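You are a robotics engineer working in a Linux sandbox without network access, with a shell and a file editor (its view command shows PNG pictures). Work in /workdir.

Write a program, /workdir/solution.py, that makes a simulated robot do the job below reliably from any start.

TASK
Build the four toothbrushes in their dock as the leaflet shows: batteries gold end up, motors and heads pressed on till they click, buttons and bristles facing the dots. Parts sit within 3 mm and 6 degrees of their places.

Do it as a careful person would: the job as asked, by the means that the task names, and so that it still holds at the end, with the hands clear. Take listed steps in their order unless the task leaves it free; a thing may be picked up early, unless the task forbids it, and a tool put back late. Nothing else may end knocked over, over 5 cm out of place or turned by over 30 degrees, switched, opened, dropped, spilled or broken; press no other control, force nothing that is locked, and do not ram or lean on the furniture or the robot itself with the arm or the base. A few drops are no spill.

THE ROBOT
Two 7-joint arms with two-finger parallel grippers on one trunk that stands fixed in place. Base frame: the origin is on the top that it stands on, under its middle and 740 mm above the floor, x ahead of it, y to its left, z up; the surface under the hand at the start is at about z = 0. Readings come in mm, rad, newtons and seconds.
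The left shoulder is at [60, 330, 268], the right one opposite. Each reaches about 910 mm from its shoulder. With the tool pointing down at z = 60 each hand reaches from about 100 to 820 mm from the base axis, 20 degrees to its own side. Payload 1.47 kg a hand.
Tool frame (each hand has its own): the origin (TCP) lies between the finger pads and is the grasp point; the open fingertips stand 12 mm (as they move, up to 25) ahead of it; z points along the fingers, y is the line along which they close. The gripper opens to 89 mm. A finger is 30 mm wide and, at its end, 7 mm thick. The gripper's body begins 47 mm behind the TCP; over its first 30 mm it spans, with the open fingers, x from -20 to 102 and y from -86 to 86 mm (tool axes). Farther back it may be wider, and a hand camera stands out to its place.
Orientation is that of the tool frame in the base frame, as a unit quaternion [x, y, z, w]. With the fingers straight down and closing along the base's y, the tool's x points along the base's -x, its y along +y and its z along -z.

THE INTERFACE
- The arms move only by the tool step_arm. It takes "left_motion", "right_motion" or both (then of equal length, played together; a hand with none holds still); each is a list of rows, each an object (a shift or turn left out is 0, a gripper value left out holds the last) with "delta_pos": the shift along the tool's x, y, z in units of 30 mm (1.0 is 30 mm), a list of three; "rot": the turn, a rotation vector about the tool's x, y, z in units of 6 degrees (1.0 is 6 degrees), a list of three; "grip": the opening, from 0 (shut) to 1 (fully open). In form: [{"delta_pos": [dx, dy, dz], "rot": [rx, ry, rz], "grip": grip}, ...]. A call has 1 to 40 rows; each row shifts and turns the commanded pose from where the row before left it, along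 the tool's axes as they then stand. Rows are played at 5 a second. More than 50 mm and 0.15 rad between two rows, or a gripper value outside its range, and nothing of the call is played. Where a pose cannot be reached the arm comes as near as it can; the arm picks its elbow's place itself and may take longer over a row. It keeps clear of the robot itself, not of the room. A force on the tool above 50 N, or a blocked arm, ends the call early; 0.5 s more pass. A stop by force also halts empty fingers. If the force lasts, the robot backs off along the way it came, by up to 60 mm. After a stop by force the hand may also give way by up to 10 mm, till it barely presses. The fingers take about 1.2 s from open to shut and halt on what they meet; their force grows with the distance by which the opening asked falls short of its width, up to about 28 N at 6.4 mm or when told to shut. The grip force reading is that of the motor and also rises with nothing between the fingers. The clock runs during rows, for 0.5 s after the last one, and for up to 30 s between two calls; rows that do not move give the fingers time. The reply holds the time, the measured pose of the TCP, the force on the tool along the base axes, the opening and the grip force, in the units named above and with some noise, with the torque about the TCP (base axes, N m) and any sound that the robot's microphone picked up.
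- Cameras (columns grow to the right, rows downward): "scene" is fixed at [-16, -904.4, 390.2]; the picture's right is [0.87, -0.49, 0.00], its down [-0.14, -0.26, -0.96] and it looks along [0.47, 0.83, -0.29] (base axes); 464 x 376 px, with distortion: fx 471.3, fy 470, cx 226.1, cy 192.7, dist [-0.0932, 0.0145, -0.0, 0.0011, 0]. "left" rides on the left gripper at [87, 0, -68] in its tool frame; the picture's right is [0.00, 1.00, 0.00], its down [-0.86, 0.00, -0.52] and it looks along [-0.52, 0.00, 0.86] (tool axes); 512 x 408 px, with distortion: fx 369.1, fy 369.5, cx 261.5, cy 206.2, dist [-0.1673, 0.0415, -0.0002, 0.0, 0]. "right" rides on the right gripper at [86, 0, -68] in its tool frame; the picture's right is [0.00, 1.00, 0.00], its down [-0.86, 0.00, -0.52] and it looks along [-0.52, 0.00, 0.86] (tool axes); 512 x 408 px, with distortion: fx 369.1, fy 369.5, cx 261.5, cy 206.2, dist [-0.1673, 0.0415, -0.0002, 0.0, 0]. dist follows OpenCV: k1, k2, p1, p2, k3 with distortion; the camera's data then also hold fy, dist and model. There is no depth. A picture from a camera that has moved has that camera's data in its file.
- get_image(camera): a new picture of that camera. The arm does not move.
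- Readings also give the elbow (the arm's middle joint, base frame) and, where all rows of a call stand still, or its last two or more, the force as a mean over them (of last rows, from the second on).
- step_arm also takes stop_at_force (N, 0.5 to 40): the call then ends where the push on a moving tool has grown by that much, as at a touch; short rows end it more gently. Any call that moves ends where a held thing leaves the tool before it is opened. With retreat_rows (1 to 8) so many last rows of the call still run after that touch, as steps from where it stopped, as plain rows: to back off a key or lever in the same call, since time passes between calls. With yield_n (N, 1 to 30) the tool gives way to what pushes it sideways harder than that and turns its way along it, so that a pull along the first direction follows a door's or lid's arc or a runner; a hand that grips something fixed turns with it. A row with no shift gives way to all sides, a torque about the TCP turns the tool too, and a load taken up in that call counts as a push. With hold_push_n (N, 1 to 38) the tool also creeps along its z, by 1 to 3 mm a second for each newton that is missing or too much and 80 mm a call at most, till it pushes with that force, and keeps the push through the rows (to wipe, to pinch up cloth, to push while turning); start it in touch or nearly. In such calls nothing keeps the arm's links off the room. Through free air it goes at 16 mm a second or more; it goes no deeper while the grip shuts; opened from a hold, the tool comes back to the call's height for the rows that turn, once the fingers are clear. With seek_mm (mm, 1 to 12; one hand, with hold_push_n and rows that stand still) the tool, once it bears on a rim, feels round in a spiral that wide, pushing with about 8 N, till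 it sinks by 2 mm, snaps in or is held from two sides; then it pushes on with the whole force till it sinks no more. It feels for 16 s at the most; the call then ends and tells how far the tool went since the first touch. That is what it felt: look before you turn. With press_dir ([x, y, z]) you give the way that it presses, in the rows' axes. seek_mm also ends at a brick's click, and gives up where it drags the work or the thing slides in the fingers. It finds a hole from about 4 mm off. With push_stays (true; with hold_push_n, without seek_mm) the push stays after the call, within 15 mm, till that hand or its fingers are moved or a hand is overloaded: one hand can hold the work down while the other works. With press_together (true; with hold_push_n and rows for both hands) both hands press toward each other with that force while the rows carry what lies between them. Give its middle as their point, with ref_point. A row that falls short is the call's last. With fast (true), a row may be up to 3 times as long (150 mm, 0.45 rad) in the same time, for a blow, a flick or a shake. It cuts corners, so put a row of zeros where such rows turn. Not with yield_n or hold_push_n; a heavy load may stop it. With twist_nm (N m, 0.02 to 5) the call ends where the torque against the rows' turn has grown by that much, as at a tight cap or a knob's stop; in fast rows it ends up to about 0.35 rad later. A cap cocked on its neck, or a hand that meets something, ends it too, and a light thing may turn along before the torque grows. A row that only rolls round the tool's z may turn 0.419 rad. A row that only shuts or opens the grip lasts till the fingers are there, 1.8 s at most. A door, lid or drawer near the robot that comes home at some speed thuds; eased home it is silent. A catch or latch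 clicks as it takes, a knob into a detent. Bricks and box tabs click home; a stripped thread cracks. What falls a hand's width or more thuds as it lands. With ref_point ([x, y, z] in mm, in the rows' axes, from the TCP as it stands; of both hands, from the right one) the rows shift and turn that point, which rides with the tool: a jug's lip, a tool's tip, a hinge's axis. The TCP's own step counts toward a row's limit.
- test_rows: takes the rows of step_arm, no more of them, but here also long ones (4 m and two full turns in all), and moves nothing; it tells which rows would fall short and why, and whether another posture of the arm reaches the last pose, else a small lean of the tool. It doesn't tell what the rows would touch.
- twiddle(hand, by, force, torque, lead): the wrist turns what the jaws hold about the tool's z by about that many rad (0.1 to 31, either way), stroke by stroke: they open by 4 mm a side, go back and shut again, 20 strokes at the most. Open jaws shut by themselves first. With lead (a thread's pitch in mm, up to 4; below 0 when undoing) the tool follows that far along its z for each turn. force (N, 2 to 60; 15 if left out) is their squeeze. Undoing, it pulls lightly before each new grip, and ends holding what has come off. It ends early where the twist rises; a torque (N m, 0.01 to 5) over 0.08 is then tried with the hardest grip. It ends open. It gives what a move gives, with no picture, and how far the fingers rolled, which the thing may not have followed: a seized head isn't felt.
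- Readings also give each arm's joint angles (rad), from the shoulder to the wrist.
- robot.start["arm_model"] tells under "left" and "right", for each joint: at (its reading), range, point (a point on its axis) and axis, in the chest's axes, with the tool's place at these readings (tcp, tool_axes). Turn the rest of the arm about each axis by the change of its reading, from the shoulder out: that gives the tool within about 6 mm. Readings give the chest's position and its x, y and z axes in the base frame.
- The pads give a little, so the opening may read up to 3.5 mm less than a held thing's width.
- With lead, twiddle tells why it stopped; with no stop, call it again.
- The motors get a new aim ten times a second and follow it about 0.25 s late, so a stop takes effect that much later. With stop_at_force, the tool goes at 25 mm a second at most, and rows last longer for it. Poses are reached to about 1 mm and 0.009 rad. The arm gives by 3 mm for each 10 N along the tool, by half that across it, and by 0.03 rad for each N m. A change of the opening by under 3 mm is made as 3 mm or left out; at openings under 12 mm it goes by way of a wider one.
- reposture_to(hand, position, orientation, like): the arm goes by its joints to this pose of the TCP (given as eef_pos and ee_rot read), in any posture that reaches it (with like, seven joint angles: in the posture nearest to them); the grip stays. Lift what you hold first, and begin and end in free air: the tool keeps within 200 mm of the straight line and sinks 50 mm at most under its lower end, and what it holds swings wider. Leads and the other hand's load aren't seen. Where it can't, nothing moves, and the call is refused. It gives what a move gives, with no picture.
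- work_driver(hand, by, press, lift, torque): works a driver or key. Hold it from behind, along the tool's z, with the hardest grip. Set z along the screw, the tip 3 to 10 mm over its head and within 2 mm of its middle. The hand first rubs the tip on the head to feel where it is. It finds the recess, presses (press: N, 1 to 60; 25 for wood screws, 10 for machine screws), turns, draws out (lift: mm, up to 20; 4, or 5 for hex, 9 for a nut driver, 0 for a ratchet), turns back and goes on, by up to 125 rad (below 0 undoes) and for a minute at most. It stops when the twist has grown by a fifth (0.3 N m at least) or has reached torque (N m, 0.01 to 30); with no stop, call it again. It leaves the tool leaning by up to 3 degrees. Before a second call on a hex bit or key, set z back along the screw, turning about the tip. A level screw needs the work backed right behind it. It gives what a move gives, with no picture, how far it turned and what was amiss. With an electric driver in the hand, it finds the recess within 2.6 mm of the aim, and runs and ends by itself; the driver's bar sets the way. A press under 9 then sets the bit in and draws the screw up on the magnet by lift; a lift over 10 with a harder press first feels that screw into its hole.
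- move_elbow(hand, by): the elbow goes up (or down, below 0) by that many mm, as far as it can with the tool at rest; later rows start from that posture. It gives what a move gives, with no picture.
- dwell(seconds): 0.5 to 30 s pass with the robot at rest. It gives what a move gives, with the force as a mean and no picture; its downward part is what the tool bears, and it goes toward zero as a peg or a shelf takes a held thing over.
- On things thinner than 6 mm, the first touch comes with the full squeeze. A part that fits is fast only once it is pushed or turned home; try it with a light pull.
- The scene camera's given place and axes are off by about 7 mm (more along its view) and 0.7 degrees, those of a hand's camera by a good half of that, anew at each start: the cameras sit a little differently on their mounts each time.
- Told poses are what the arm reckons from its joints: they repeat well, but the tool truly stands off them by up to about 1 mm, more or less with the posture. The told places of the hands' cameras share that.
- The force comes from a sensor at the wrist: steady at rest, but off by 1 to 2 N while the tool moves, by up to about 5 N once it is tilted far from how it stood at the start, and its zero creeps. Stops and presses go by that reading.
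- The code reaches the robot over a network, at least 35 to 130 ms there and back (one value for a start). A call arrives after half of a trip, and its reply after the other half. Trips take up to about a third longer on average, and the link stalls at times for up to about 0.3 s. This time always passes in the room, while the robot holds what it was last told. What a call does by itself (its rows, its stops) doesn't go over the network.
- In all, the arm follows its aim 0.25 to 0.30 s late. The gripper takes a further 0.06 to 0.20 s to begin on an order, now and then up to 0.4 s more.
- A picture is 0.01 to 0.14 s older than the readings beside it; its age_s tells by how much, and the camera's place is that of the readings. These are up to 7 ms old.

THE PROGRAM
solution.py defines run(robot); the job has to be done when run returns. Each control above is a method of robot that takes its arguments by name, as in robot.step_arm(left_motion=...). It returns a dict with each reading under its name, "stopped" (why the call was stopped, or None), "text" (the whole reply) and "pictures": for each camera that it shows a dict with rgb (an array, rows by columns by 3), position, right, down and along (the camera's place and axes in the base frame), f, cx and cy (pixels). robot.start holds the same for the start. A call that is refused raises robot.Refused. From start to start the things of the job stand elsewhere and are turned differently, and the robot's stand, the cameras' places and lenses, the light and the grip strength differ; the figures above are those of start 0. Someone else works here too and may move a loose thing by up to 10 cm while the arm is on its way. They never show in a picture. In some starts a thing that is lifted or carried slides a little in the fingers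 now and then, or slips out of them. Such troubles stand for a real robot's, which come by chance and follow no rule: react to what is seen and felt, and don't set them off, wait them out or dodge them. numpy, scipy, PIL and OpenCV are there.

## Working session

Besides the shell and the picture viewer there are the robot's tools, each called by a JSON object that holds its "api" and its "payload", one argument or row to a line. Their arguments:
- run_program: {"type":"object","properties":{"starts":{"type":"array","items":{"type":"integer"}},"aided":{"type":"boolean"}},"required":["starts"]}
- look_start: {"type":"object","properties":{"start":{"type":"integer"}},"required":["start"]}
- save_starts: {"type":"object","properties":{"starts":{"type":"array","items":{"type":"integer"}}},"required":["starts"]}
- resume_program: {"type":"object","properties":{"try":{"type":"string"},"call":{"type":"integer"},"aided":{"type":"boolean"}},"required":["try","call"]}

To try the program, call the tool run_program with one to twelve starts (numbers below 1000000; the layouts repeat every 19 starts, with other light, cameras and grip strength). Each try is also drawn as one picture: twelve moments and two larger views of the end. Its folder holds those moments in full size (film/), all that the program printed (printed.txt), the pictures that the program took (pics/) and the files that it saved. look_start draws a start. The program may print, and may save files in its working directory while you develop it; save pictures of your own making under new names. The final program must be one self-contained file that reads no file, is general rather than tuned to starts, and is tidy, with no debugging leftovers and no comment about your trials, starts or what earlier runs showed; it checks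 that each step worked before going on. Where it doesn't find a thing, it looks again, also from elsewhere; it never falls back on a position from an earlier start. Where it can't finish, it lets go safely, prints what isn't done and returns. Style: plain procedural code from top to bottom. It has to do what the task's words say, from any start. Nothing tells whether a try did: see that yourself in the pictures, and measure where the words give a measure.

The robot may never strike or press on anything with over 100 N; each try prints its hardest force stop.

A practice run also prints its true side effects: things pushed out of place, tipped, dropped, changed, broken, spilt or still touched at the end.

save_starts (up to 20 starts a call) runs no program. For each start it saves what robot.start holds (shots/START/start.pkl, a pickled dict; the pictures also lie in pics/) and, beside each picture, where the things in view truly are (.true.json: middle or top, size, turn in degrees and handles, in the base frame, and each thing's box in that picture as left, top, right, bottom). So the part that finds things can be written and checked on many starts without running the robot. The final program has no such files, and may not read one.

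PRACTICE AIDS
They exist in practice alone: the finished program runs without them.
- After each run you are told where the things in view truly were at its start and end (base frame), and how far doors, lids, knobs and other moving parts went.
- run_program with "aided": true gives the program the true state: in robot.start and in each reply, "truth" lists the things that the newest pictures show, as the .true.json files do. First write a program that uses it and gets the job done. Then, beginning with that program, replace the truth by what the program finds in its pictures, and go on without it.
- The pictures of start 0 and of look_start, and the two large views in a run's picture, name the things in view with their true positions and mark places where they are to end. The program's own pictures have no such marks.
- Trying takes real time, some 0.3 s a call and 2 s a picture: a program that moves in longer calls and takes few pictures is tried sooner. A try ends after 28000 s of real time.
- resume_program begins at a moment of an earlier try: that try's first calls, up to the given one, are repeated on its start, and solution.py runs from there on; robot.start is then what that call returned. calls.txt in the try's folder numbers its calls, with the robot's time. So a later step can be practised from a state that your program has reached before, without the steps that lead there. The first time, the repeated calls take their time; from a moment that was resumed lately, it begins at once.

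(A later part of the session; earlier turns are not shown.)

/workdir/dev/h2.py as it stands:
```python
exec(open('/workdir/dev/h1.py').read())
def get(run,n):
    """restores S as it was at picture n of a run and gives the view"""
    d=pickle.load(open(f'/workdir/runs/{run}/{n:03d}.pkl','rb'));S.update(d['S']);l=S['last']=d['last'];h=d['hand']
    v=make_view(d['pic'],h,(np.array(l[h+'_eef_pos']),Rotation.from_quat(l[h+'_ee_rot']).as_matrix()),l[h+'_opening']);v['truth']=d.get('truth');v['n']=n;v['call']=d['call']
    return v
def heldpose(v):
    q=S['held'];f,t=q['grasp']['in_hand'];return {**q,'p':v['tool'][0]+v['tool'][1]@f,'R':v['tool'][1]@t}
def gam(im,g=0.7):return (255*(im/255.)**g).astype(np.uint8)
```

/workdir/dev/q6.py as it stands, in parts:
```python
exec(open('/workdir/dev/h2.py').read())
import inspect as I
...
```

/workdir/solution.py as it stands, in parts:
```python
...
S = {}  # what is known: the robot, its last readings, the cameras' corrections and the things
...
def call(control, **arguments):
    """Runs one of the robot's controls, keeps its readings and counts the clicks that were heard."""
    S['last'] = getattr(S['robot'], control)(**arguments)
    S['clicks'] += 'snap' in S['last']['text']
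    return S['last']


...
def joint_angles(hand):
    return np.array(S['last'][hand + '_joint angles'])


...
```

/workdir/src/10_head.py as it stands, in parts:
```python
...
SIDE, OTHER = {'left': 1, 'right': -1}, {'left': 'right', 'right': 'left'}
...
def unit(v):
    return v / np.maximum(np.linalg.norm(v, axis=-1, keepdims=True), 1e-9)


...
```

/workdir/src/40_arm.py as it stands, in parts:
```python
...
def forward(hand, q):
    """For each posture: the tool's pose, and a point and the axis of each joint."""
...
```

{"api": "run_program", "payload": {
  "starts": [40,41,42,45,49,50],
  "aided": true
}}

```text
start 40: the program ran to its end; ended at 2376 s after 1574 calls; force stops 0; side effects: none; picture: runs/016_start40/film.png
truly, at the start (base frame, mm): blue brush handle middle [404.0, 281.0, 51.0], turned 5.0 degrees; toothbrush battery middle [169.0, 136.0, 37.0], turned -137.0 degrees; yellow name ring middle [272.0, -470.0, 17.0], turned 178.0 degrees; pink brush handle middle [405.0, -1.0, 51.0], turned 85.0 degrees; toothbrush battery middle [259.0, 136.0, 37.0], turned -107.0 degrees; green name ring middle [191.0, -370.0, 17.0], turned 95.0 degrees; orange brush handle middle [320.0, 186.0, 51.0], turned 114.0 degrees; toothbrush battery middle [216.0, 111.0, 37.0], turned -13.0 degrees; purple name ring middle [197.0, -222.0, 17.0], turned 86.0 degrees; teal brush handle middle [343.0, 262.0, 51.0], turned -60.0 degrees; toothbrush battery middle [254.0, 321.0, 37.0], turned -15.0 degrees; red name ring middle [186.0, -171.0, 17.0], turned -20.0 degrees; blue brush motor middle [439.0, -283.0, 24.0], turned 130.0 degrees; blue brush head middle [310.0, -394.0, 50.0], turned -90.0 degrees; pink brush motor middle [420.0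, -577.0, 13.0], turned 61.0 degrees; pink brush head middle [310.0, -270.0, 50.0], turned -90.0 degrees
truly, at the end (base frame, mm): blue brush handle middle [280.0, 10.0, 59.0], turned 7.0 degrees; toothbrush battery middle [280.0, -49.0, 87.0], turned -139.0 degrees; yellow name ring middle [280.0, 11.0, 149.0], turned -179.0 degrees; pink brush handle middle [280.0, -49.0, 59.0], turned 84.0 degrees; toothbrush battery middle [280.0, -109.0, 87.0], turned -99.0 degrees; green name ring middle [191.0, -370.0, 17.0], turned 95.0 degrees; orange brush handle middle [281.0, -109.0, 59.0], turned 113.0 degrees; toothbrush battery middle [280.0, -169.0, 87.0], turned -10.0 degrees; purple name ring middle [280.0, -109.0, 149.0], turned 27.0 degrees; teal brush handle middle [280.0, -169.0, 59.0], turned -61.0 degrees; red name ring middle [280.0, -170.0, 149.0], turned -20.0 degrees; blue brush motor middle [280.0, 10.0, 135.0], turned -89.0 degrees; blue brush head middle [278.0, 10.0, 192.0], turned -90.0 degrees; pink brush motor middle [280.0, -49.0, 135.0], turned -90.0 degrees; pink brush head middle [278.0, -49.0, 192.0], turned -90.0 degrees; orange brush motor middle [281.0, -109.0, 135.0], turned -89.0 degrees
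there is no way to grip the green ring
there is no way to grip the green ring
there is no way to grip the green ring
there is no way to grip the green ring
there is no way to grip the green ring
there is no way to grip the green ring
there is no way to grip the green ring
there is no way to grip the green ring
there is no way to grip the green ring

start 41: the program ran to its end; ended at 880 s after 696 calls; force stops 0; side effects: wb motor blue is still touched; picture: runs/016_start41/film.png
truly, at the start (base frame, mm): blue brush handle middle [451.0, 418.0, 51.0], turned -166.0 degrees; toothbrush battery middle [199.0, 210.0, 25.0], turned -94.0 degrees; yellow name ring middle [239.0, -322.0, 17.0], turned -178.0 degrees; pink brush handle middle [410.0, 34.0, 51.0], turned 1.0 degrees; toothbrush battery middle [308.0, 423.0, 37.0], turned 75.0 degrees; green name ring middle [327.0, -384.0, 17.0], turned -4.0 degrees; orange brush handle middle [497.0, 286.0, 51.0], turned 178.0 degrees; toothbrush battery middle [309.0, 362.0, 37.0], turned 97.0 degrees; purple name ring middle [314.0, -224.0, 17.0], turned 77.0 degrees; teal brush handle middle [353.0, 310.0, 51.0], turned 167.0 degrees; toothbrush battery middle [303.0, 231.0, 37.0], turned 62.0 degrees; red name ring middle [236.0, -100.0, 17.0], turned -54.0 degrees; blue brush motor middle [452.0, -124.0, 25.0], turned -177.0 degrees; blue brush head middle [360.0, -294.0, 50.0], turned -90.0 degrees; pink brush motor middle [466.0, -266.0, 25.0], turned 118.0 degrees; pink brush head middle [360.0, -170.0, 50.0], turned -90.0 degrees
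truly, at the end (base frame, mm): blue brush handle middle [330.0, 110.0, 59.0], turned -167.0 degrees; toothbrush battery middle [330.0, 109.0, 87.0], turned -98.0 degrees; yellow name ring middle [239.0, -322.0, 17.0], turned -178.0 degrees; pink brush handle middle [330.0, 49.0, 59.0], turned 1.0 degrees; toothbrush battery middle [330.0, -70.0, 87.0], turned 82.0 degrees; green name ring middle [327.0, -384.0, 17.0], turned -4.0 degrees; orange brush handle middle [329.0, -10.0, 59.0], turned 179.0 degrees; toothbrush battery middle [329.0, -10.0, 87.0], turned 103.0 degrees; purple name ring middle [314.0, -224.0, 17.0], turned 77.0 degrees; teal brush handle middle [329.0, -70.0, 59.0], turned 169.0 degrees; toothbrush battery middle [330.0, 50.0, 87.0], turned 54.0 degrees; red name ring middle [236.0, -100.0, 17.0], turned -54.0 degrees; blue brush motor middle [490.0, 86.0, 439.0], turned -116.0 degrees; blue brush head middle [360.0, -294.0, 50.0], turned -90.0 degrees; pink brush motor middle [463.0, -266.0, 24.0], turned 177.0 degrees; pink brush head middle [360.0, -170.0, 50.0], turned -90.0 degrees
the gold battery is not where it was
the gold battery is not where it was
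the blue motor cannot be brought to its place
CRASH nd'], part)
    ~~~~~~~~^^^^^^^^^^^^^^^^^^^^
  File "solution.py", line 1533, in g
    try:r=f(*a,**k)
          ~^^^^^^^^
  File "solution.py", line 1359, in set_down
    raise Trouble(f'there is no room to set the {name(part)} down')
<run_path>.Trouble: there is no room to set the blue motor down

start 42: the program ran to its end; ended at 1109 s after 1088 calls; force stops 0; side effects: wb motor orange is still touched; picture: runs/016_start42/film.png
truly, at the start (base frame, mm): blue brush handle middle [402.0, 222.0, 51.0], turned -141.0 degrees; toothbrush battery middle [234.0, 71.0, 37.0], turned -40.0 degrees; yellow name ring middle [247.0, -542.0, 17.0], turned -80.0 degrees; pink brush handle middle [478.0, 55.0, 51.0], turned -11.0 degrees; toothbrush battery middle [317.0, 122.0, 37.0], turned -90.0 degrees; green name ring middle [313.0, -405.0, 17.0], turned 75.0 degrees; orange brush handle middle [352.0, 64.0, 51.0], turned 165.0 degrees; toothbrush battery middle [279.0, 54.0, 37.0], turned 44.0 degrees; purple name ring middle [234.0, -346.0, 17.0], turned 123.0 degrees; teal brush handle middle [502.0, 248.0, 51.0], turned 69.0 degrees; toothbrush battery middle [317.0, 246.0, 37.0], turned -90.0 degrees; red name ring middle [306.0, -280.0, 17.0], turned -100.0 degrees; blue brush motor middle [480.0, -272.0, 24.0], turned -131.0 degrees; blue brush head middle [360.0, -444.0, 50.0], turned -90.0 degrees; pink brush motor middle [463.0, -566.0, 16.0], turned -15.0 degrees; pink brush head middle [360.0, -320.0, 50.0], turned -90.0 degrees
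truly, at the end (base frame, mm): blue brush handle middle [329.0, -40.0, 59.0], turned -145.0 degrees; toothbrush battery middle [330.0, -221.0, 87.0], turned -36.0 degrees; yellow name ring middle [247.0, -542.0, 17.0], turned -80.0 degrees; pink brush handle middle [331.0, -100.0, 59.0], turned 57.0 degrees; toothbrush battery middle [331.0, -160.0, 87.0], turned -94.0 degrees; green name ring middle [313.0, -405.0, 17.0], turned 75.0 degrees; orange brush handle middle [331.0, -159.0, 59.0], turned 166.0 degrees; purple name ring middle [234.0, -346.0, 17.0], turned 123.0 degrees; teal brush handle middle [330.0, -220.0, 59.0], turned 72.0 degrees; toothbrush battery middle [331.0, -99.0, 87.0], turned -81.0 degrees; red name ring middle [306.0, -280.0, 17.0], turned -100.0 degrees; blue brush motor middle [329.0, -40.0, 135.0], turned -90.0 degrees; blue brush head middle [360.0, -444.0, 50.0], turned -90.0 degrees; pink brush motor middle [465.0, -573.0, 13.0], turned -17.0 degrees; pink brush head middle [360.0, -320.0, 50.0], turned -90.0 degrees; orange brush motor middle [696.0, -97.0, 525.0], turned -143.0 degrees
the pink handle slipped out of the fingers
the pink motor slipped out of the fingers
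the orange motor cannot be brought to its place
CRASH '], part)
    ~~~~~~~~^^^^^^^^^^^^^^^^^^^^
  File "solution.py", line 1533, in g
    try:r=f(*a,**k)
          ~^^^^^^^^
  File "solution.py", line 1359, in set_down
    raise Trouble(f'there is no room to set the {name(part)} down')
<run_path>.Trouble: there is no room to set the orange motor down

start 45: the program ran to its end; ended at 1632 s after 1569 calls; force stops 0; side effects: wb ring teal is still touched; picture: runs/016_start45/film.png
truly, at the start (base frame, mm): blue brush handle middle [512.0, 201.0, 51.0], turned -12.0 degrees; toothbrush battery middle [232.0, 149.0, 37.0], turned -66.0 degrees; yellow name ring middle [242.0, -449.0, 17.0], turned -163.0 degrees; pink brush handle middle [391.0, 182.0, 51.0], turned -59.0 degrees; toothbrush battery middle [317.0, 222.0, 37.0], turned -90.0 degrees; green name ring middle [193.0, -439.0, 5.0], turned 1.0 degrees; orange brush handle middle [350.0, 275.0, 51.0], turned 127.0 degrees; toothbrush battery middle [197.0, 164.0, 25.0], turned 109.0 degrees; purple name ring middle [258.0, -246.0, 17.0], turned -147.0 degrees; teal brush handle middle [360.0, 225.0, 51.0], turned 89.0 degrees; toothbrush battery middle [278.0, 164.0, 37.0], turned 44.0 degrees; red name ring middle [215.0, -287.0, 17.0], turned 134.0 degrees; blue brush motor middle [468.0, -133.0, 25.0], turned -48.0 degrees; blue brush head middle [360.0, -344.0, 50.0], turned -90.0 degrees; pink brush motor middle [457.0, -540.0, 12.0], turned -76.0 degrees; pink brush head middle [360.0, -220.0, 50.0], turned -90.0 degrees
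truly, at the end (base frame, mm): blue brush handle middle [330.0, 61.0, 59.0], turned -12.0 degrees; toothbrush battery middle [330.0, -119.0, 87.0], turned -69.0 degrees; yellow name ring middle [330.0, 61.0, 149.0], turned -163.0 degrees; pink brush handle middle [330.0, 0.0, 59.0], turned -58.0 degrees; toothbrush battery middle [330.0, -59.0, 87.0], turned -91.0 degrees; green name ring middle [329.0, 1.0, 149.0], turned 0.0 degrees; orange brush handle middle [330.0, -60.0, 59.0], turned 156.0 degrees; purple name ring middle [329.0, -59.0, 149.0], turned 136.0 degrees; teal brush handle middle [330.0, -119.0, 59.0], turned 89.0 degrees; toothbrush battery middle [329.0, 0.0, 87.0], turned 49.0 degrees; red name ring middle [478.0, -25.0, 570.0], turned -119.0 degrees; blue brush motor middle [330.0, 61.0, 135.0], turned -89.0 degrees; blue brush head middle [360.0, -344.0, 50.0], turned -90.0 degrees; pink brush motor middle [330.0, 0.0, 135.0], turned -90.0 degrees; pink brush head middle [360.0, -220.0, 50.0], turned -90.0 degrees; orange brush motor middle [330.0, -60.0, 135.0], turned -89.0 degrees
the red ring cannot be brought to its place
CRASH hand'], part)
    ~~~~~~~~^^^^^^^^^^^^^^^^^^^^
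  File "solution.py", line 1533, in g
    try:r=f(*a,**k)
          ~^^^^^^^^
  File "solution.py", line 1359, in set_down
    raise Trouble(f'there is no room to set the {name(part)} down')
<run_path>.Trouble: there is no room to set the red ring down

start 49: the program ran to its end; ended at 1569 s after 1454 calls; force stops 0; side effects: wb ring blue is still touched; picture: runs/016_start49/film.png
truly, at the start (base frame, mm): blue brush handle middle [297.0, 124.0, 51.0], turned 64.0 degrees; toothbrush battery middle [205.0, 177.0, 37.0], turned -164.0 degrees; yellow name ring middle [276.0, -298.0, 17.0], turned -92.0 degrees; pink brush handle middle [446.0, 133.0, 51.0], turned -40.0 degrees; toothbrush battery middle [258.0, 256.0, 37.0], turned -67.0 degrees; green name ring middle [190.0, -313.0, 17.0], turned 173.0 degrees; orange brush handle middle [449.0, 249.0, 51.0], turned -87.0 degrees; toothbrush battery middle [162.0, 151.0, 37.0], turned 2.0 degrees; purple name ring middle [201.0, -152.0, 17.0], turned 174.0 degrees; teal brush handle middle [299.0, 212.0, 51.0], turned 180.0 degrees; toothbrush battery middle [267.0, 346.0, 37.0], turned -90.0 degrees; red name ring middle [77.0, -106.0, 5.0], turned -143.0 degrees; blue brush motor middle [423.0, -257.0, 25.0], turned 109.0 degrees; blue brush head middle [310.0, -344.0, 50.0], turned -90.0 degrees; pink brush motor middle [359.0, -335.0, 25.0], turned 22.0 degrees; pink brush head middle [310.0, -220.0, 50.0], turned -90.0 degrees
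truly, at the end (base frame, mm): blue brush handle middle [280.0, 60.0, 59.0], turned 64.0 degrees; toothbrush battery middle [280.0, -120.0, 87.0], turned -172.0 degrees; yellow name ring middle [513.0, -23.0, 678.0], turned 142.0 degrees; pink brush handle middle [280.0, 0.0, 59.0], turned -36.0 degrees; toothbrush battery middle [279.0, -60.0, 87.0], turned -77.0 degrees; green name ring middle [190.0, -313.0, 17.0], turned 173.0 degrees; orange brush handle middle [280.0, -60.0, 59.0], turned -73.0 degrees; purple name ring middle [201.0, -152.0, 17.0], turned 174.0 degrees; teal brush handle middle [280.0, -120.0, 59.0], turned 180.0 degrees; toothbrush battery middle [280.0, 1.0, 87.0], turned -89.0 degrees; red name ring middle [77.0, -106.0, 5.0], turned -143.0 degrees; blue brush motor middle [280.0, 60.0, 135.0], turned -89.0 degrees; blue brush head middle [310.0, -344.0, 50.0], turned -90.0 degrees; pink brush motor middle [280.0, 0.0, 135.0], turned -90.0 degrees; pink brush head middle [310.0, -220.0, 50.0], turned -90.0 degrees; orange brush motor middle [280.0, -60.0, 135.0], turned -89.0 degrees
the orange handle slipped out of the fingers
the blue motor is not where it was
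the yellow ring cannot be brought to its place
CRASH d'], part)
    ~~~~~~~~^^^^^^^^^^^^^^^^^^^^
  File "solution.py", line 1533, in g
    try:r=f(*a,**k)
          ~^^^^^^^^
  File "solution.py", line 1359, in set_down
    raise Trouble(f'there is no room to set the {name(part)} down')
<run_path>.Trouble: there is no room to set the yellow ring down

start 50: the program ran to its end; ended at 2069 s after 1458 calls; force stops 0; side effects: none; picture: runs/016_start50/film.png
truly, at the start (base frame, mm): blue brush handle middle [475.0, 300.0, 51.0], turned -169.0 degrees; toothbrush battery middle [289.0, 278.0, 37.0], turned 102.0 degrees; yellow name ring middle [208.0, -211.0, 17.0], turned -38.0 degrees; pink brush handle middle [362.0, 242.0, 51.0], turned -94.0 degrees; toothbrush battery middle [210.0, 281.0, 37.0], turned -134.0 degrees; green name ring middle [143.0, -236.0, 5.0], turned -52.0 degrees; orange brush handle middle [469.0, 350.0, 51.0], turned 36.0 degrees; toothbrush battery middle [313.0, 407.0, 37.0], turned -113.0 degrees; purple name ring middle [306.0, -159.0, 17.0], turned 125.0 degrees; teal brush handle middle [325.0, 485.0, 51.0], turned 71.0 degrees; toothbrush battery middle [236.0, 248.0, 37.0], turned -31.0 degrees; red name ring middle [229.0, -126.0, 17.0], turned 50.0 degrees; blue brush motor middle [484.0, -162.0, 25.0], turned -12.0 degrees; blue brush head middle [360.0, -244.0, 50.0], turned -90.0 degrees; pink brush motor middle [402.0, -267.0, 25.0], turned 110.0 degrees; pink brush head middle [360.0, -120.0, 50.0], turned -90.0 degrees
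truly, at the end (base frame, mm): blue brush handle middle [330.0, 161.0, 59.0], turned -123.0 degrees; toothbrush battery middle [329.0, -20.0, 87.0], turned 104.0 degrees; yellow name ring middle [329.0, 161.0, 149.0], turned -97.0 degrees; pink brush handle middle [330.0, 101.0, 59.0], turned -95.0 degrees; green name ring middle [143.0, -236.0, 5.0], turned -52.0 degrees; orange brush handle middle [330.0, 40.0, 59.0], turned 37.0 degrees; purple name ring middle [330.0, 39.0, 149.0], turned 120.0 degrees; teal brush handle middle [330.0, -20.0, 59.0], turned 73.0 degrees; red name ring middle [330.0, -20.0, 149.0], turned 49.0 degrees; blue brush motor middle [330.0, 161.0, 135.0], turned -89.0 degrees; blue brush head middle [327.0, 161.0, 192.0], turned -90.0 degrees; pink brush motor middle [330.0, 101.0, 135.0], turned -90.0 degrees; pink brush head middle [328.0, 101.0, 192.0], turned -90.0 degrees; orange brush motor middle [330.0, 40.0, 135.0], turned -91.0 degrees; orange brush head middle [328.0, 40.0, 192.0], turned -90.0 degrees; teal brush motor middle [330.0, -20.0, 135.0], turned -90.0 degrees
there is no way to grip the green ring
there is no way to grip the green ring
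there is no way to grip the green ring
there is no way to grip the green ring
there is no way to grip the green ring
there is no way to grip the green ring
there is no way to grip the green ring
there is no way to grip the green ring
there is no way to grip the green ring
```

```bash
cd /workdir
for s in 40 41 42 45 49 50; do echo "== $s"; grep -E "OFF|OPENING|TROUBLE (pick|insert|inspect|click)|END" runs/016_start$s/log.txt | grep -v "no way to grip" | sed -e 's/view//g' -e 's/  */ /g' | cut -c1-140; echo "refused: $(grep -c REFUSED runs/016_start$s/log.txt)"; done
```

```text
== 40
[1539|211] END real 1305 cpu 120 sim 2376
refused: 35
== 41
[308|57] TROUBLE pick the gold battery is not where it was
[470|82] TROUBLE pick the gold battery is not where it was
[555|93] TROUBLE insert the blue motor cannot be brought to its place
[557|94] END real 620 cpu 84 sim 880
refused: 139
== 42
[169|35] OPENING 25.0 -> 0.0 18.9
[169|35] TROUBLE insert the pink handle slipped out of the fingers
[384|74] check_seated right pink handle -> None T[ 3.9 -1.9 0. ] tilt 0 yaw 57.0 OFF
[460|85] OPENING 14.1 -> 13.4 28.5
[709|119] TROUBLE pick the pink motor slipped out of the fingers
[743|123] TROUBLE insert the orange motor cannot be brought to its place
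[745|124] END real 790 cpu 99 sim 1090
refused: 343
== 45
[700|110] OPENING 24.8 -> 24.4 23.5
[705|110] OPENING 24.4 -> 24.8 22.9
[706|110] OPENING 24.8 -> 24.4 23.2
[1128|157] TROUBLE insert the red ring cannot be brought to its place
[1130|158] END real 1075 cpu 101 sim 1605
refused: 439
== 49
[172|37] OPENING 24.1 -> 23.7 27.9
[206|43] TROUBLE pick the orange handle slipped out of the fingers
[329|68] fit_held orange handle -> 0.38 d [-0. 0.5 0. ] T[-0.5 -0.4 -9.2] tilt 1 yaw -72.0 OFF vs 0
[336|69] fit_held orange handle -> 0.33 d [-0. 0.5 -0. ] T[-0.6 -0.3 -8.8] tilt 0 yaw -72.0 OFF vs 0
[549|102] refine blue motor () 1 -> None score 0.62 mid [ 424.7 -272.1 23.4] tilt 90 head 107 T[-59.6 -0.3 0.5] tilt 90 yaw 57.0 OFF
[549|102] TROUBLE pick the blue motor is not where it was
[988|158] TROUBLE insert the yellow ring cannot be brought to its place
[990|159] END real 1031 cpu 118 sim 1521
refused: 464
== 50
[281|51] fit_held teal handle -> 0.34 d [-0. 0.4 0. ] T[ 0.7 -0.8 -6.2] tilt 0 yaw 72.0 OFF vs 0
[288|52] fit_held teal handle -> 0.31 d [-0. 0.3 -0. ] T[ 0.8 -0.5 -6.1] tilt 0 yaw 72.0 OFF vs 0
[326|57] OPENING 14.0 -> 13.6 28.2
[1369|210] END real 1163 cpu 144 sim 2068
refused: 89
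```

```bash
cd /workdir && export OMP_NUM_THREADS=1 OPENBLAS_NUM_THREADS=1; cat runs/016_start*/log.txt | grep REFUSED | sed 's/.*REFUSED //; s/\[.*//' | sort | uniq -c; for s in 41 45 49; do echo == $s; grep REFUSED runs/016_start$s/log.txt | sed 's/REFUSED.*moved//; s/, /,/g; s/  */ /g' | awk '!seen[$1]++' | head -14; done
```

```text
   1509 reposture_to it found no way there; nothing moved 
== 41
[543|93] [0.09,-0.03,0.68,2.08,2.13,-0.29,-2.35] [0.6,-0.01,0.34,2.12,1.25,0.06,-1.98] [534.9,-44.0,310.2] [468.29,125.82,341.59]
[544|93] [0.15,-0.03,0.55,1.9,2.59,-0.37,-2.87] [0.4,-0.04,0.44,1.94,1.85,-0.05,-2.55] [534.3,-43.5,344.2] [529.13,73.41,424.71]
[545|93] [0.16,-0.02,0.5,1.77,2.77,-0.47,-3.08] [0.41,-0.04,0.41,1.82,2.0,-0.12,-2.73] [534.2,-43.6,380.1] [548.05,54.46,474.4]
[546|93] [0.51,-0.01,0.16,1.66,2.76,-0.56,-3.08] [0.69,-0.03,0.14,1.72,1.99,-0.19,-2.75] [533.6,-43.5,415.3] [553.3,49.96,523.73]
[547|93] [0.51,-0.01,0.17,1.66,2.76,-0.56,-3.08] [0.69,-0.03,0.14,1.71,2.0,-0.18,-2.76] [533.6,-43.4,415.2] [551.61,54.1,533.98]
[548|93] [0.71,0.0,-0.02,1.56,2.75,-0.65,-3.08] [1.47,0.18,0.05,1.52,2.09,-1.24,1.52] [532.9,-43.0,449.6] [309.95,104.87,450.0]
[549|93] [0.82,0.06,0.02,1.65,1.97,-0.26,-2.63] [1.0,0.11,-0.01,1.74,1.22,0.14,-2.2] [572.1,56.3,506.8] [465.12,223.01,479.16]
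[550|93] [0.55,0.13,0.57,2.15,1.41,-0.56,0.01] [0.17,0.22,1.22,2.65,0.88,-0.85,2.61] [476.6,75.2,294.0] [315.02,96.07,205.0]
[551|93] [0.55,0.11,0.57,2.09,1.55,-0.54,-0.14] [0.25,-0.44,1.03,2.53,1.26,-0.18,2.45] [476.4,75.5,310.9] [315.02,96.07,310.0]
[552|93] [0.52,0.09,0.58,1.95,1.82,-0.55,-0.45] [0.1,-0.69,1.06,2.5,1.24,0.11,2.53] [477.0,75.3,344.6] [315.02,96.07,345.0]
[553|93] [0.48,0.09,0.61,1.8,2.05,-0.59,-0.73] [0.29,-0.34,0.79,2.13,1.57,-0.17,0.96] [476.9,75.5,379.9] [392.2,111.74,480.69]
[554|93] [0.45,0.1,0.64,1.66,2.21,-0.66,-0.93] [0.25,-0.36,0.78,2.03,1.62,-0.14,0.89] [476.5,75.7,415.0] [396.86,110.68,544.31]
[555|93] [0.43,0.13,0.66,1.5,2.3,-0.75,-1.08] [0.22,-0.37,0.77,1.91,1.64,-0.13,0.83] [476.3,75.1,450.3] [400.27,107.03,608.35]
== 45
[697|110] [0.32,-0.01,-0.23,2.03,-2.82,-0.66,2.53] [0.81,-0.28,-0.12,2.4,-2.04,0.19,0.73] [489.7,-224.7,239.0] [439.51,17.87,305.45]
[698|110] [0.32,-0.04,-0.22,1.94,-2.87,-0.76,2.6] [0.65,-0.23,-0.14,2.21,-2.31,-0.15,1.34] [489.8,-224.9,275.5] [471.22,-10.47,341.2]
[700|110] [0.61,-0.24,-0.09,2.1,-2.39,-0.2,1.42] [0.96,-0.46,-0.05,2.4,-1.72,0.46,0.02] [470.5,2.5,390.4] [402.41,43.37,412.99]
[701|110] [0.37,-0.25,0.12,2.04,-2.38,-0.29,1.45] [0.83,-0.48,0.08,2.24,-1.7,0.49,-0.05] [470.3,2.5,414.6] [407.82,48.27,521.63]
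[702|110] [0.13,-0.25,0.34,1.91,-2.47,-0.41,1.59] [0.71,-0.48,0.19,2.13,-1.73,0.46,-0.02] [470.1,2.7,449.6] [398.02,61.51,583.85]
[992|140] [-1.77,-0.93,0.42,2.97,0.64,1.4,2.07] [-1.25,-1.69,0.95,3.05,0.79,1.62,-2.24] [168.0,-478.5,135.2] [197.15,-430.0,135.0]
[993|140] [-1.8,-0.98,0.37,2.89,0.59,1.52,2.09] [-1.34,-1.68,0.81,2.96,0.67,1.67,-2.29] [167.6,-479.1,170.2] [197.15,-430.0,170.0]
[994|140] [-1.81,-1.0,0.32,2.81,0.54,1.62,2.13] [-1.43,-1.65,0.7,2.87,0.58,1.71,-2.33] [167.3,-478.8,205.2] [197.15,-430.0,205.0]
[995|140] [-1.81,-1.0,0.28,2.72,0.5,1.72,2.16] [-1.5,-1.6,0.62,2.77,0.51,1.75,-2.37] [167.2,-478.7,239.8] [197.15,-430.0,240.0]
[1123|157] [1.66,-0.72,-0.64,2.65,1.86,-0.68,-0.72] [1.33,-0.58,-0.45,2.52,1.26,-0.03,-1.33] [387.4,-130.0,248.5] [426.91,-9.18,379.43]
[1124|157] [1.7,-0.75,-0.64,2.56,1.95,-0.76,-0.83] [1.32,-0.59,-0.43,2.43,1.34,-0.02,-1.42] [387.1,-130.6,275.0] [433.94,-4.05,434.19]
[1125|157] [1.74,-0.77,-0.63,2.45,2.04,-0.86,-0.94] [1.35,-0.61,-0.42,2.32,1.4,-0.05,-1.49] [387.1,-130.5,310.1] [441.42,-5.17,498.7]
[1126|157] [1.8,-0.78,-0.62,2.34,2.09,-0.96,-1.02] [1.39,-0.61,-0.42,2.21,1.44,-0.08,-1.54] [387.4,-130.0,344.9] [445.26,-7.9,561.56]
[1128|157] [1.5,-0.64,-0.46,2.13,1.61,-0.32,-1.42] [1.2,-0.51,-0.31,2.03,1.14,0.36,-1.83] [462.6,-44.0,574.3] [396.72,50.03,639.19]
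== 49
[981|158] [0.98,-0.51,-0.29,2.6,1.9,-0.38,0.22] [1.06,-0.39,-0.2,2.48,1.16,0.06,-0.46] [451.8,-188.6,271.6] [431.94,14.78,345.51]
[982|158] [1.01,-0.52,-0.31,2.59,1.92,-0.4,0.19] [1.06,-0.41,-0.2,2.44,1.19,0.1,-0.49] [452.0,-188.6,275.2] [429.95,24.32,370.6]
[983|158] [1.17,-0.56,-0.43,2.46,2.07,-0.54,-0.02] [1.17,-0.44,-0.28,2.33,1.29,0.04,-0.64] [452.1,-188.9,309.1] [445.26,25.75,446.35]
[984|158] [1.26,-0.59,-0.48,2.34,2.16,-0.66,-0.15] [1.23,-0.46,-0.32,2.21,1.36,-0.01,-0.73] [451.6,-188.2,345.7] [452.66,25.1,517.12]
[985|158] [1.33,-0.6,-0.51,2.22,2.22,-0.76,-0.24] [1.28,-0.47,-0.34,2.1,1.4,-0.04,-0.8] [452.4,-188.3,380.4] [458.2,20.26,581.56]
[986|158] [1.39,-0.6,-0.53,2.1,2.27,-0.85,-0.32] [1.32,-0.45,-0.35,1.98,1.43,-0.07,-0.87] [452.4,-188.3,414.4] [459.42,15.77,642.63]
[987|158] [1.45,-0.57,-0.56,1.96,2.31,-0.94,-0.4] [1.36,-0.43,-0.36,1.84,1.46,-0.1,-0.92] [452.7,-187.8,450.7] [459.97,8.15,705.57]
[988|158] [1.4,-0.43,-0.42,1.81,1.69,-0.27,-0.68] [1.32,-0.29,-0.27,1.69,1.02,0.41,-0.93] [492.9,-34.8,674.9] [335.71,147.32,722.59]
[990|159] [1.4,-0.43,-0.42,1.81,1.69,-0.28,-0.68] [0.92,-0.24,-0.22,2.02,0.9,0.46,-0.15] [492.8,-35.0,674.7] [483.64,64.26,486.06]
```

```bash
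cd /workdir && export OMP_NUM_THREADS=1 OPENBLAS_NUM_THREADS=1; cat > dev/r1.py <<'E'
exec(open('/workdir/dev/h2.py').read())
import re,ast
for run in sys.argv[1:]:
    get(run,30);seen=set();k=0
    for l in open(f'/workdir/runs/{run}/log.txt'):
        if 'REFUSED' not in l:continue
        a=[np.array(ast.literal_eval(x)) for x in re.findall(r'\[[-0-9., ]+\]',l[l.index('moved'):])]
        h=min(SIDE,key=lambda h:np.linalg.norm(forward(h,a[0][None])[0][0]-a[2]))
        P,R,J,_=forward(h,np.linspace(a[0],a[1],20));d=unit(P[-1]-P[0]);off=np.linalg.norm(np.cross(P-P[0],d),axis=1).max()
        key=tuple((a[0]*2).round())+tuple((a[1]*1.5).round())
        if key in seen:continue
        seen.add(key);k+=1
        if k<14:print(l.split()[0],h[0],a[0].round(1),a[1].round(1),'dev %.0f sink %.0f'%(off,min(P[0,2],P[-1,2])-P[:,2].min()))
E
python3 dev/r1.py 016_start41 016_start49 016_start40 | sed 's/  */ /g'
```

```text
[543|93] r [ 0.1 -0. 0.7 2.1 2.1 -0.3 -2.4] [ 0.6 -0. 0.3 2.1 1.2 0.1 -2. ] dev 26 sink 0
[543|93] r [ 0.1 -0. 0.7 2.1 2.1 -0.3 -2.4] [ 0.9 0. 0.2 2.2 0.4 0.4 -1.6] dev 86 sink 0
[543|93] r [ 0.1 -0. 0.7 2.1 2.1 -0.3 -2.4] [ 1.1 0. 0.1 2.2 -0.4 0.8 -1.3] dev 145 sink 0
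[543|93] r [ 0.1 -0. 0.7 2.1 2.1 -0.3 -2.4] [ 1.4 0. 0. 2.2 -1.2 1.1 -1. ] dev 130 sink 49
[543|93] r [ 0.1 -0. 0.7 2.1 2.1 -0.3 -2.4] [ 0.8 -0. 0.4 2.1 0.5 0.4 -1.7] dev 86 sink 0
[543|93] r [ 0.1 -0. 0.7 2.1 2.1 -0.3 -2.4] [ 1.1 -0. 0.2 2.1 -0.3 0.8 -1.5] dev 141 sink 0
[544|93] r [ 0.2 -0. 0.6 1.9 2.6 -0.4 -2.9] [ 0.4 -0. 0.4 1.9 1.8 -0. -2.6] dev 18 sink 0
[544|93] r [ 0.2 -0. 0.6 1.9 2.6 -0.4 -2.9] [ 0.6 -0. 0.3 2. 1.1 0.3 -2.2] dev 68 sink 0
[544|93] r [ 0.2 -0. 0.6 1.9 2.6 -0.4 -2.9] [ 0.9 -0.1 0.2 2. 0.4 0.6 -1.9] dev 130 sink 0
[544|93] r [ 0.2 -0. 0.6 1.9 2.6 -0.4 -2.9] [ 1.2 -0.1 0.1 2. -0.4 0.9 -1.6] dev 177 sink 0
[544|93] r [ 0.2 -0. 0.6 1.9 2.6 -0.4 -2.9] [ 1.4 -0.1 0. 2.1 -1.1 1.2 -1.2] dev 158 sink 56
[545|93] r [ 0.2 -0. 0.5 1.8 2.8 -0.5 -3.1] [ 0.4 -0. 0.4 1.8 2. -0.1 -2.7] dev 20 sink 0
[545|93] r [ 0.2 -0. 0.5 1.8 2.8 -0.5 -3.1] [ 0.6 -0.1 0.3 1.9 1.2 0.2 -2.4] dev 74 sink 0
[981|158] r [ 1. -0.5 -0.3 2.6 1.9 -0.4 0.2] [ 1.1 -0.4 -0.2 2.5 1.2 0.1 -0.5] dev 29 sink 0
[981|158] r [ 1. -0.5 -0.3 2.6 1.9 -0.4 0.2] [ 1.1 -0.3 -0.1 2.4 0.4 0.5 -1.1] dev 93 sink 0
[981|158] r [ 1. -0.5 -0.3 2.6 1.9 -0.4 0.2] [ 1.2 -0.2 0. 2.2 -0.3 1. -1.8] dev 141 sink 0
[981|158] r [ 1. -0.5 -0.3 2.6 1.9 -0.4 0.2] [ 1.2 -0.2 0. 2.2 -0.3 1. -1.8] dev 141 sink 0
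[982|158] r [ 1. -0.5 -0.3 2.6 1.9 -0.4 0.2] [ 1.1 -0.3 -0.1 2.3 0.5 0.6 -1.2] dev 99 sink 0
[983|158] r [ 1.2 -0.6 -0.4 2.5 2.1 -0.5 -0. ] [ 1.2 -0.4 -0.3 2.3 1.3 0. -0.6] dev 39 sink 0
[984|158] r [ 1.3 -0.6 -0.5 2.3 2.2 -0.7 -0.2] [ 1.2 -0.5 -0.3 2.2 1.4 -0. -0.7] dev 44 sink 0
[984|158] r [ 1.3 -0.6 -0.5 2.3 2.2 -0.7 -0.2] [ 1.2 -0.3 -0.2 2.1 0.6 0.6 -1.3] dev 145 sink 0
[984|158] r [ 1.3 -0.6 -0.5 2.3 2.2 -0.7 -0.2] [ 1.2 -0.2 0. 2. -0.2 1.3 -1.9] dev 217 sink 0
[985|158] r [ 1.3 -0.6 -0.5 2.2 2.2 -0.8 -0.2] [ 1.3 -0.5 -0.3 2.1 1.4 -0. -0.8] dev 48 sink 0
[985|158] r [ 1.3 -0.6 -0.5 2.2 2.2 -0.8 -0.2] [ 1.2 -0.3 -0.2 2. 0.6 0.7 -1.4] dev 161 sink 0
[985|158] r [ 1.3 -0.6 -0.5 2.2 2.2 -0.8 -0.2] [ 1.2 -0.2 0. 1.9 -0.2 1.4 -1.9] dev 247 sink 0
[986|158] r [ 1.4 -0.6 -0.5 2.1 2.3 -0.8 -0.3] [ 1.3 -0.4 -0.4 2. 1.4 -0.1 -0.9] dev 53 sink 0
[524|84] r [-0.2 -0. -0.1 2.4 -2.4 -0.6 1.6] [ 0.7 -0.1 -0.1 2.5 -1.8 0.2 0.4] dev 38 sink 0
[524|84] r [-0.2 -0. -0.1 2.4 -2.4 -0.6 1.6] [ 1.5 -0.2 0. 2.6 -1.2 1.1 -0.8] dev 143 sink 0
[525|84] r [-0.2 -0.1 -0.1 2.3 -2.5 -0.7 1.7] [ 1. -0.2 -0. 2.5 -1.6 0.5 0. ] dev 71 sink 0
[526|84] r [-0.2 -0.1 -0.1 2.2 -2.6 -0.8 1.9] [ 0.4 -0.2 -0. 2.3 -2.1 -0.1 0.9] dev 20 sink 0
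[526|84] r [-0.2 -0.1 -0.1 2.2 -2.6 -0.8 1.9] [ 1. -0.2 -0. 2.4 -1.6 0.5 -0. ] dev 74 sink 0
[526|84] r [-0.2 -0.1 -0.1 2.2 -2.6 -0.8 1.9] [ 1.5 -0.3 0. 2.6 -1.2 1.2 -1. ] dev 176 sink 0
[528|84] r [ 0.3 -0.2 0. 2.2 -2.2 -0.2 1. ] [ 1. -0.3 -0. 2.4 -1.6 0.5 -0. ] dev 27 sink 0
[528|84] r [ 0.3 -0.2 0. 2.2 -2.2 -0.2 1. ] [ 1.5 -0.4 0. 2.5 -1.1 1.2 -1.1] dev 99 sink 0
[529|84] r [ 0. -0.2 0.3 2.2 -2.2 -0.3 1.1] [ 0.8 -0.4 0.2 2.3 -1.6 0.5 -0.1] dev 27 sink 0
[529|84] r [ 0. -0.2 0.3 2.2 -2.2 -0.3 1.1] [ 1.5 -0.4 0. 2.4 -1.1 1.4 -1.2] dev 123 sink 0
[530|84] r [-0.2 -0.3 0.6 2.1 -2.3 -0.4 1.3] [ 0.4 -0.3 0.4 2.2 -1.9 0.2 0.4] dev 13 sink 0
[530|84] r [-0.2 -0.3 0.6 2.1 -2.3 -0.4 1.3] [ 0.9 -0.4 0.2 2.2 -1.5 0.8 -0.4] dev 56 sink 0
[530|84] r [-0.2 -0.3 0.6 2.1 -2.3 -0.4 1.3] [ 1.5 -0.5 0. 2.3 -1. 1.4 -1.3] dev 154 sink 0
```

```bash
cd /workdir && cat > dev/e1.py <<'E'


def run(robot):
    S.update(robot=robot, last=robot.start, model=robot.start['arm_model'], chest=np.array(robot.start['chest position']),held=None,clicks=0)
    np.set_printoptions(precision=2,suppress=True,linewidth=200)
    L=open('log.txt','w')
    def go(q,like=True):
        q=np.array(q,float);p,R,_,_=forward('right',q[None]);a=joint_angles('right')
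        try:
            call('reposture_to',hand='right',position=p[0].tolist(),orientation=Rotation.from_matrix(R[0]).as_quat().tolist(),**({'like':q.tolist()} if like else {}))
            print('ok ',q,'got',joint_angles('right'),p[0].round(),R[0][:,2],file=L,flush=True)
        except robot.Refused as e:print('REF',q,p[0].round(),R[0][:,2],file=L,flush=True)
    call('step_arm',left_motion=[{'delta_pos':[1,1.3,-0.5]}]*6)
    b=[0.4,-0.3,0.2,1.7]
    for w in ([0,1.2,-2],[0,0.6,-2],[0,0.2,-2],[0,0.0,-2],[0,-0.2,-2],[0,-0.6,-2],[0,0.6,-2],[1,0.6,-2],[1,0.2,-2],[1,0,-2],[1,-0.2,-2],[1,-0.6,-2],[1,0.6,-2],[1.6,0.6,-2],[1.6,0.2,-2],[1.6,0,-2],[1.6,-0.2,-2],[1.6,-0.6,-2],[2.2,-0.6,-2],[2.2,-0.2,-2],[2.2,0,-2],[2.2,0.3,-2],[1.2,0.3,-2],[1.2,-0.6,-2],[0.4,0.6,-2],[0,1.2,-2]):
        go(b+w)
E
cat src/[1-8]*.py dev/e1.py > solution.py
```

```text
(no output)
```

{"api": "run_program", "payload": {
  "starts": [41],
  "aided": true
}}

```text
start 41: the program crashed; ended at 0 s after 1 calls; force stops 0; side effects: none; picture: runs/017_start41/film.png
truly, at the start (base frame, mm): blue brush handle middle [451.0, 418.0, 51.0], turned -166.0 degrees; toothbrush battery middle [199.0, 210.0, 25.0], turned -94.0 degrees; yellow name ring middle [239.0, -322.0, 17.0], turned -178.0 degrees; pink brush handle middle [410.0, 34.0, 51.0], turned 1.0 degrees; toothbrush battery middle [308.0, 423.0, 37.0], turned 75.0 degrees; green name ring middle [327.0, -384.0, 17.0], turned -4.0 degrees; orange brush handle middle [497.0, 286.0, 51.0], turned 178.0 degrees; toothbrush battery middle [309.0, 362.0, 37.0], turned 97.0 degrees; purple name ring middle [314.0, -224.0, 17.0], turned 77.0 degrees; teal brush handle middle [353.0, 310.0, 51.0], turned 167.0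 degrees; toothbrush battery middle [303.0, 231.0, 37.0], turned 62.0 degrees; red name ring middle [236.0, -100.0, 17.0], turned -54.0 degrees; blue brush motor middle [452.0, -124.0, 25.0], turned -177.0 degrees; blue brush head middle [360.0, -294.0, 50.0], turned -90.0 degrees; pink brush motor middle [466.0, -266.0, 25.0], turned 118.0 degrees; pink brush head middle [360.0, -170.0, 50.0], turned -90.0 degrees
truly, at the end (base frame, mm): blue brush handle middle [451.0, 418.0, 51.0], turned -166.0 degrees; toothbrush battery middle [199.0, 210.0, 25.0], turned -94.0 degrees; yellow name ring middle [239.0, -322.0, 17.0], turned -178.0 degrees; pink brush handle middle [410.0, 34.0, 51.0], turned 1.0 degrees; toothbrush battery middle [308.0, 423.0, 37.0], turned 75.0 degrees; green name ring middle [327.0, -384.0, 17.0], turned -4.0 degrees; orange brush handle middle [497.0, 286.0, 51.0], turned 178.0 degrees; toothbrush battery middle [309.0, 362.0, 37.0], turned 97.0 degrees; purple name ring middle [314.0, -224.0, 17.0], turned 77.0 degrees; teal brush handle middle [353.0, 310.0, 51.0], turned 167.0 degrees; toothbrush battery middle [303.0, 231.0, 37.0], turned 62.0 degrees; red name ring middle [236.0, -100.0, 17.0], turned -54.0 degrees; blue brush motor middle [452.0, -124.0, 25.0], turned -177.0 degrees; blue brush head middle [360.0, -294.0, 50.0], turned -90.0 degrees; pink brush motor middle [466.0, -266.0, 25.0], turned 118.0 degrees; pink brush head middle [360.0, -170.0, 50.0], turned -90.0 degrees
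Traceback (most recent call last):
  File "solution.py", line 1501, in run
    call('step_arm',left_motion=[{'delta_pos':[1,1.3,-0.5]}]*6)
    ~~~~^^^^^^^^^^^^^^^^^^^^^^^^^^^^^^^^^^^^^^^^^^^^^^^^^^^^^^^
  File "solution.py", line 799, in call
    S['last'] = getattr(S['robot'], control)(**arguments)
                ~~~~~~~~~~~~~~~~~~~~~~~~~~~~^^^^^^^^^^^^^
Refused: row 1 steps farther than a row can; nothing moved
```

```bash
cd /workdir && sed 's/  */ /g' runs/017_start41/log.txt
```

```text
(no output)
```

```bash
cd /workdir && sed -i "s/\[1,1.3,-0.5\]}\]\*6/[0.5,1.2,-0.5]}]*7/" dev/e1.py && cat src/[1-8]*.py dev/e1.py > solution.py
```

```text
(no output)
```

{"api": "run_program", "payload": {
  "starts": [41],
  "aided": true
}}

```text
start 41: the program ran to its end; ended at 40 s after 27 calls; force stops 0; side effects: none; picture: runs/018_start41/film.png
truly, at the start (base frame, mm): blue brush handle middle [451.0, 418.0, 51.0], turned -166.0 degrees; toothbrush battery middle [199.0, 210.0, 25.0], turned -94.0 degrees; yellow name ring middle [239.0, -322.0, 17.0], turned -178.0 degrees; pink brush handle middle [410.0, 34.0, 51.0], turned 1.0 degrees; toothbrush battery middle [308.0, 423.0, 37.0], turned 75.0 degrees; green name ring middle [327.0, -384.0, 17.0], turned -4.0 degrees; orange brush handle middle [497.0, 286.0, 51.0], turned 178.0 degrees; toothbrush battery middle [309.0, 362.0, 37.0], turned 97.0 degrees; purple name ring middle [314.0, -224.0, 17.0], turned 77.0 degrees; teal brush handle middle [353.0, 310.0, 51.0], turned 167.0 degrees; toothbrush battery middle [303.0, 231.0, 37.0], turned 62.0 degrees; red name ring middle [236.0, -100.0, 17.0], turned -54.0 degrees; blue brush motor middle [452.0, -124.0, 25.0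], turned -177.0 degrees; blue brush head middle [360.0, -294.0, 50.0], turned -90.0 degrees; pink brush motor middle [466.0, -266.0, 25.0], turned 118.0 degrees; pink brush head middle [360.0, -170.0, 50.0], turned -90.0 degrees
truly, at the end (base frame, mm): blue brush handle middle [451.0, 418.0, 51.0], turned -166.0 degrees; toothbrush battery middle [199.0, 210.0, 25.0], turned -94.0 degrees; yellow name ring middle [239.0, -322.0, 17.0], turned -178.0 degrees; pink brush handle middle [410.0, 34.0, 51.0], turned 1.0 degrees; toothbrush battery middle [308.0, 423.0, 37.0], turned 75.0 degrees; green name ring middle [327.0, -384.0, 17.0], turned -4.0 degrees; orange brush handle middle [497.0, 286.0, 51.0], turned 178.0 degrees; toothbrush battery middle [309.0, 362.0, 37.0], turned 97.0 degrees; purple name ring middle [314.0, -224.0, 17.0], turned 77.0 degrees; teal brush handle middle [353.0, 310.0, 51.0], turned 167.0 degrees; toothbrush battery middle [303.0, 231.0, 37.0], turned 62.0 degrees; red name ring middle [236.0, -100.0, 17.0], turned -54.0 degrees; blue brush motor middle [452.0, -124.0, 25.0], turned -177.0 degrees; blue brush head middle [360.0, -294.0, 50.0], turned -90.0 degrees; pink brush motor middle [466.0, -266.0, 25.0], turned 118.0 degrees; pink brush head middle [360.0, -170.0, 50.0], turned -90.0 degrees
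```

```bash
cd /workdir && sed 's/  */ /g' runs/018_start41/log.txt
```

```text
ok [ 0.4 -0.3 0.2 1.7 0. 1.2 -2. ] got [ 0.42 -0.3 0.19 1.7 -0.01 1.2 -2. ] [452. -49. 522.] [ 0.45 0.24 -0.86]
ok [ 0.4 -0.3 0.2 1.7 0. 0.6 -2. ] got [ 0.43 -0.29 0.18 1.69 -0.01 0.61 -1.99] [501. -6. 660.] [ 0.77 0.49 -0.42]
ok [ 0.4 -0.3 0.2 1.7 0. 0.2 -2. ] got [ 0.42 -0.3 0.18 1.7 -0.04 0.21 -1.97] [492. -5. 763.] [ 0.83 0.56 -0.03]
ok [ 0.4 -0.3 0.2 1.7 0. 0. -2. ] got [ 0.42 -0.3 0.18 1.7 -0.04 0. -1.96] [475. -13. 811.] [0.81 0.56 0.16]
ok [ 0.4 -0.3 0.2 1.7 0. -0.2 -2. ] got [ 0.42 -0.3 0.17 1.7 -0.06 -0.2 -1.95] [451. -26. 854.] [0.76 0.54 0.36]
ok [ 0.4 -0.3 0.2 1.7 0. -0.6 -2. ] got [ 0.4 -0.3 0.21 1.7 0.01 -0.6 -2.01] [384. -66. 921.] [0.58 0.44 0.69]
ok [ 0.4 -0.3 0.2 1.7 0. 0.6 -2. ] got [ 0.47 -0.29 0.15 1.7 -0.03 0.6 -1.98] [501. -6. 660.] [ 0.77 0.49 -0.42]
ok [ 0.4 -0.3 0.2 1.7 1. 0.6 -2. ] got [ 0.46 -0.3 0.15 1.7 0.98 0.59 -1.99] [459. 46. 691.] [ 0.46 0.87 -0.19]
ok [ 0.4 -0.3 0.2 1.7 1. 0.2 -2. ] got [ 0.41 -0.3 0.19 1.7 0.98 0.2 -1.99] [506. -22. 752.] [0.72 0.69 0.05]
ok [ 0.4 -0.3 0.2 1.7 1. 0. -2. ] got [ 0.41 -0.3 0.19 1.7 1. 0. -2.01] [516. -64. 780.] [0.81 0.56 0.16]
ok [ 0.4 -0.3 0.2 1.7 1. -0.2 -2. ] got [ 0.45 -0.3 0.16 1.7 0.99 -0.21 -2.01] [ 518. -110. 805.] [0.87 0.4 0.28]
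ok [ 0.4 -0.3 0.2 1.7 1. -0.6 -2. ] got [ 0.4 -0.3 0.19 1.71 0.98 -0.59 -1.98] [ 494. -203. 839.] [0.88 0.05 0.46]
ok [ 0.4 -0.3 0.2 1.7 1. 0.6 -2. ] got [ 0.43 -0.3 0.18 1.7 0.99 0.59 -1.99] [459. 46. 691.] [ 0.46 0.87 -0.19]
ok [ 0.4 -0.3 0.2 1.7 1.6 0.6 -2. ] got [ 0.45 -0.3 0.16 1.7 1.58 0.58 -1.99] [445. 54. 734.] [0.35 0.93 0.12]
ok [ 0.4 -0.3 0.2 1.7 1.6 0.2 -2. ] got [ 0.38 -0.3 0.21 1.7 1.59 0.21 -1.99] [510. -25. 738.] [0.69 0.71 0.15]
ok [ 0.4 -0.3 0.2 1.7 1.6 0. -2. ] got [ 0.35 -0.3 0.24 1.7 1.61 0.01 -2. ] [530. -72. 738.] [0.81 0.56 0.16]
ok [ 0.4 -0.3 0.2 1.7 1.6 -0.2 -2. ] got [ 0.31 -0.31 0.26 1.71 1.58 -0.17 -1.96] [ 541. -123. 736.] [0.91 0.38 0.17]
ok [ 0.4 -0.3 0.2 1.7 1.6 -0.6 -2. ] got [ 0.39 -0.3 0.21 1.7 1.61 -0.59 -2.01] [ 531. -225. 728.] [ 0.99 -0.01 0.15]
ok [ 0.4 -0.3 0.2 1.7 2.2 -0.6 -2. ] got [ 0.44 -0.3 0.18 1.71 2.15 -0.61 -1.96] [ 529. -188. 614.] [ 0.98 0.1 -0.16]
ok [ 0.4 -0.3 0.2 1.7 2.2 -0.2 -2. ] got [ 0.37 -0.31 0.24 1.74 2.06 -0.19 -1.84] [ 539. -100. 667.] [0.91 0.42 0.06]
ok [ 0.4 -0.3 0.2 1.7 2.2 0. -2. ] got [ 0.41 -0.3 0.19 1.7 2.21 0. -2.01] [529. -58. 696.] [0.81 0.56 0.16]
ok [ 0.4 -0.3 0.2 1.7 2.2 0.3 -2. ] got [ 0.43 -0.3 0.18 1.7 2.21 0.29 -2.02] [497. -3. 738.] [0.61 0.72 0.31]
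ok [ 0.4 -0.3 0.2 1.7 1.2 0.3 -2. ] got [ 0.39 -0.3 0.21 1.7 1.2 0.3 -1.99] [497. -3. 738.] [0.64 0.77 0.04]
ok [ 0.4 -0.3 0.2 1.7 1.2 -0.6 -2. ] got [ 0.37 -0.3 0.23 1.7 1.2 -0.6 -1.99] [ 510. -217. 805.] [0.93 0.02 0.37]
ok [ 0.4 -0.3 0.2 1.7 0.4 0.6 -2. ] got [ 0.41 -0.3 0.2 1.7 0.4 0.6 -2. ] [483. 18. 665.] [ 0.64 0.67 -0.39]
ok [ 0.4 -0.3 0.2 1.7 0. 1.2 -2. ] got [ 0.39 -0.3 0.2 1.71 0. 1.2 -2. ] [452. -49. 522.] [ 0.45 0.24 -0.86]
```

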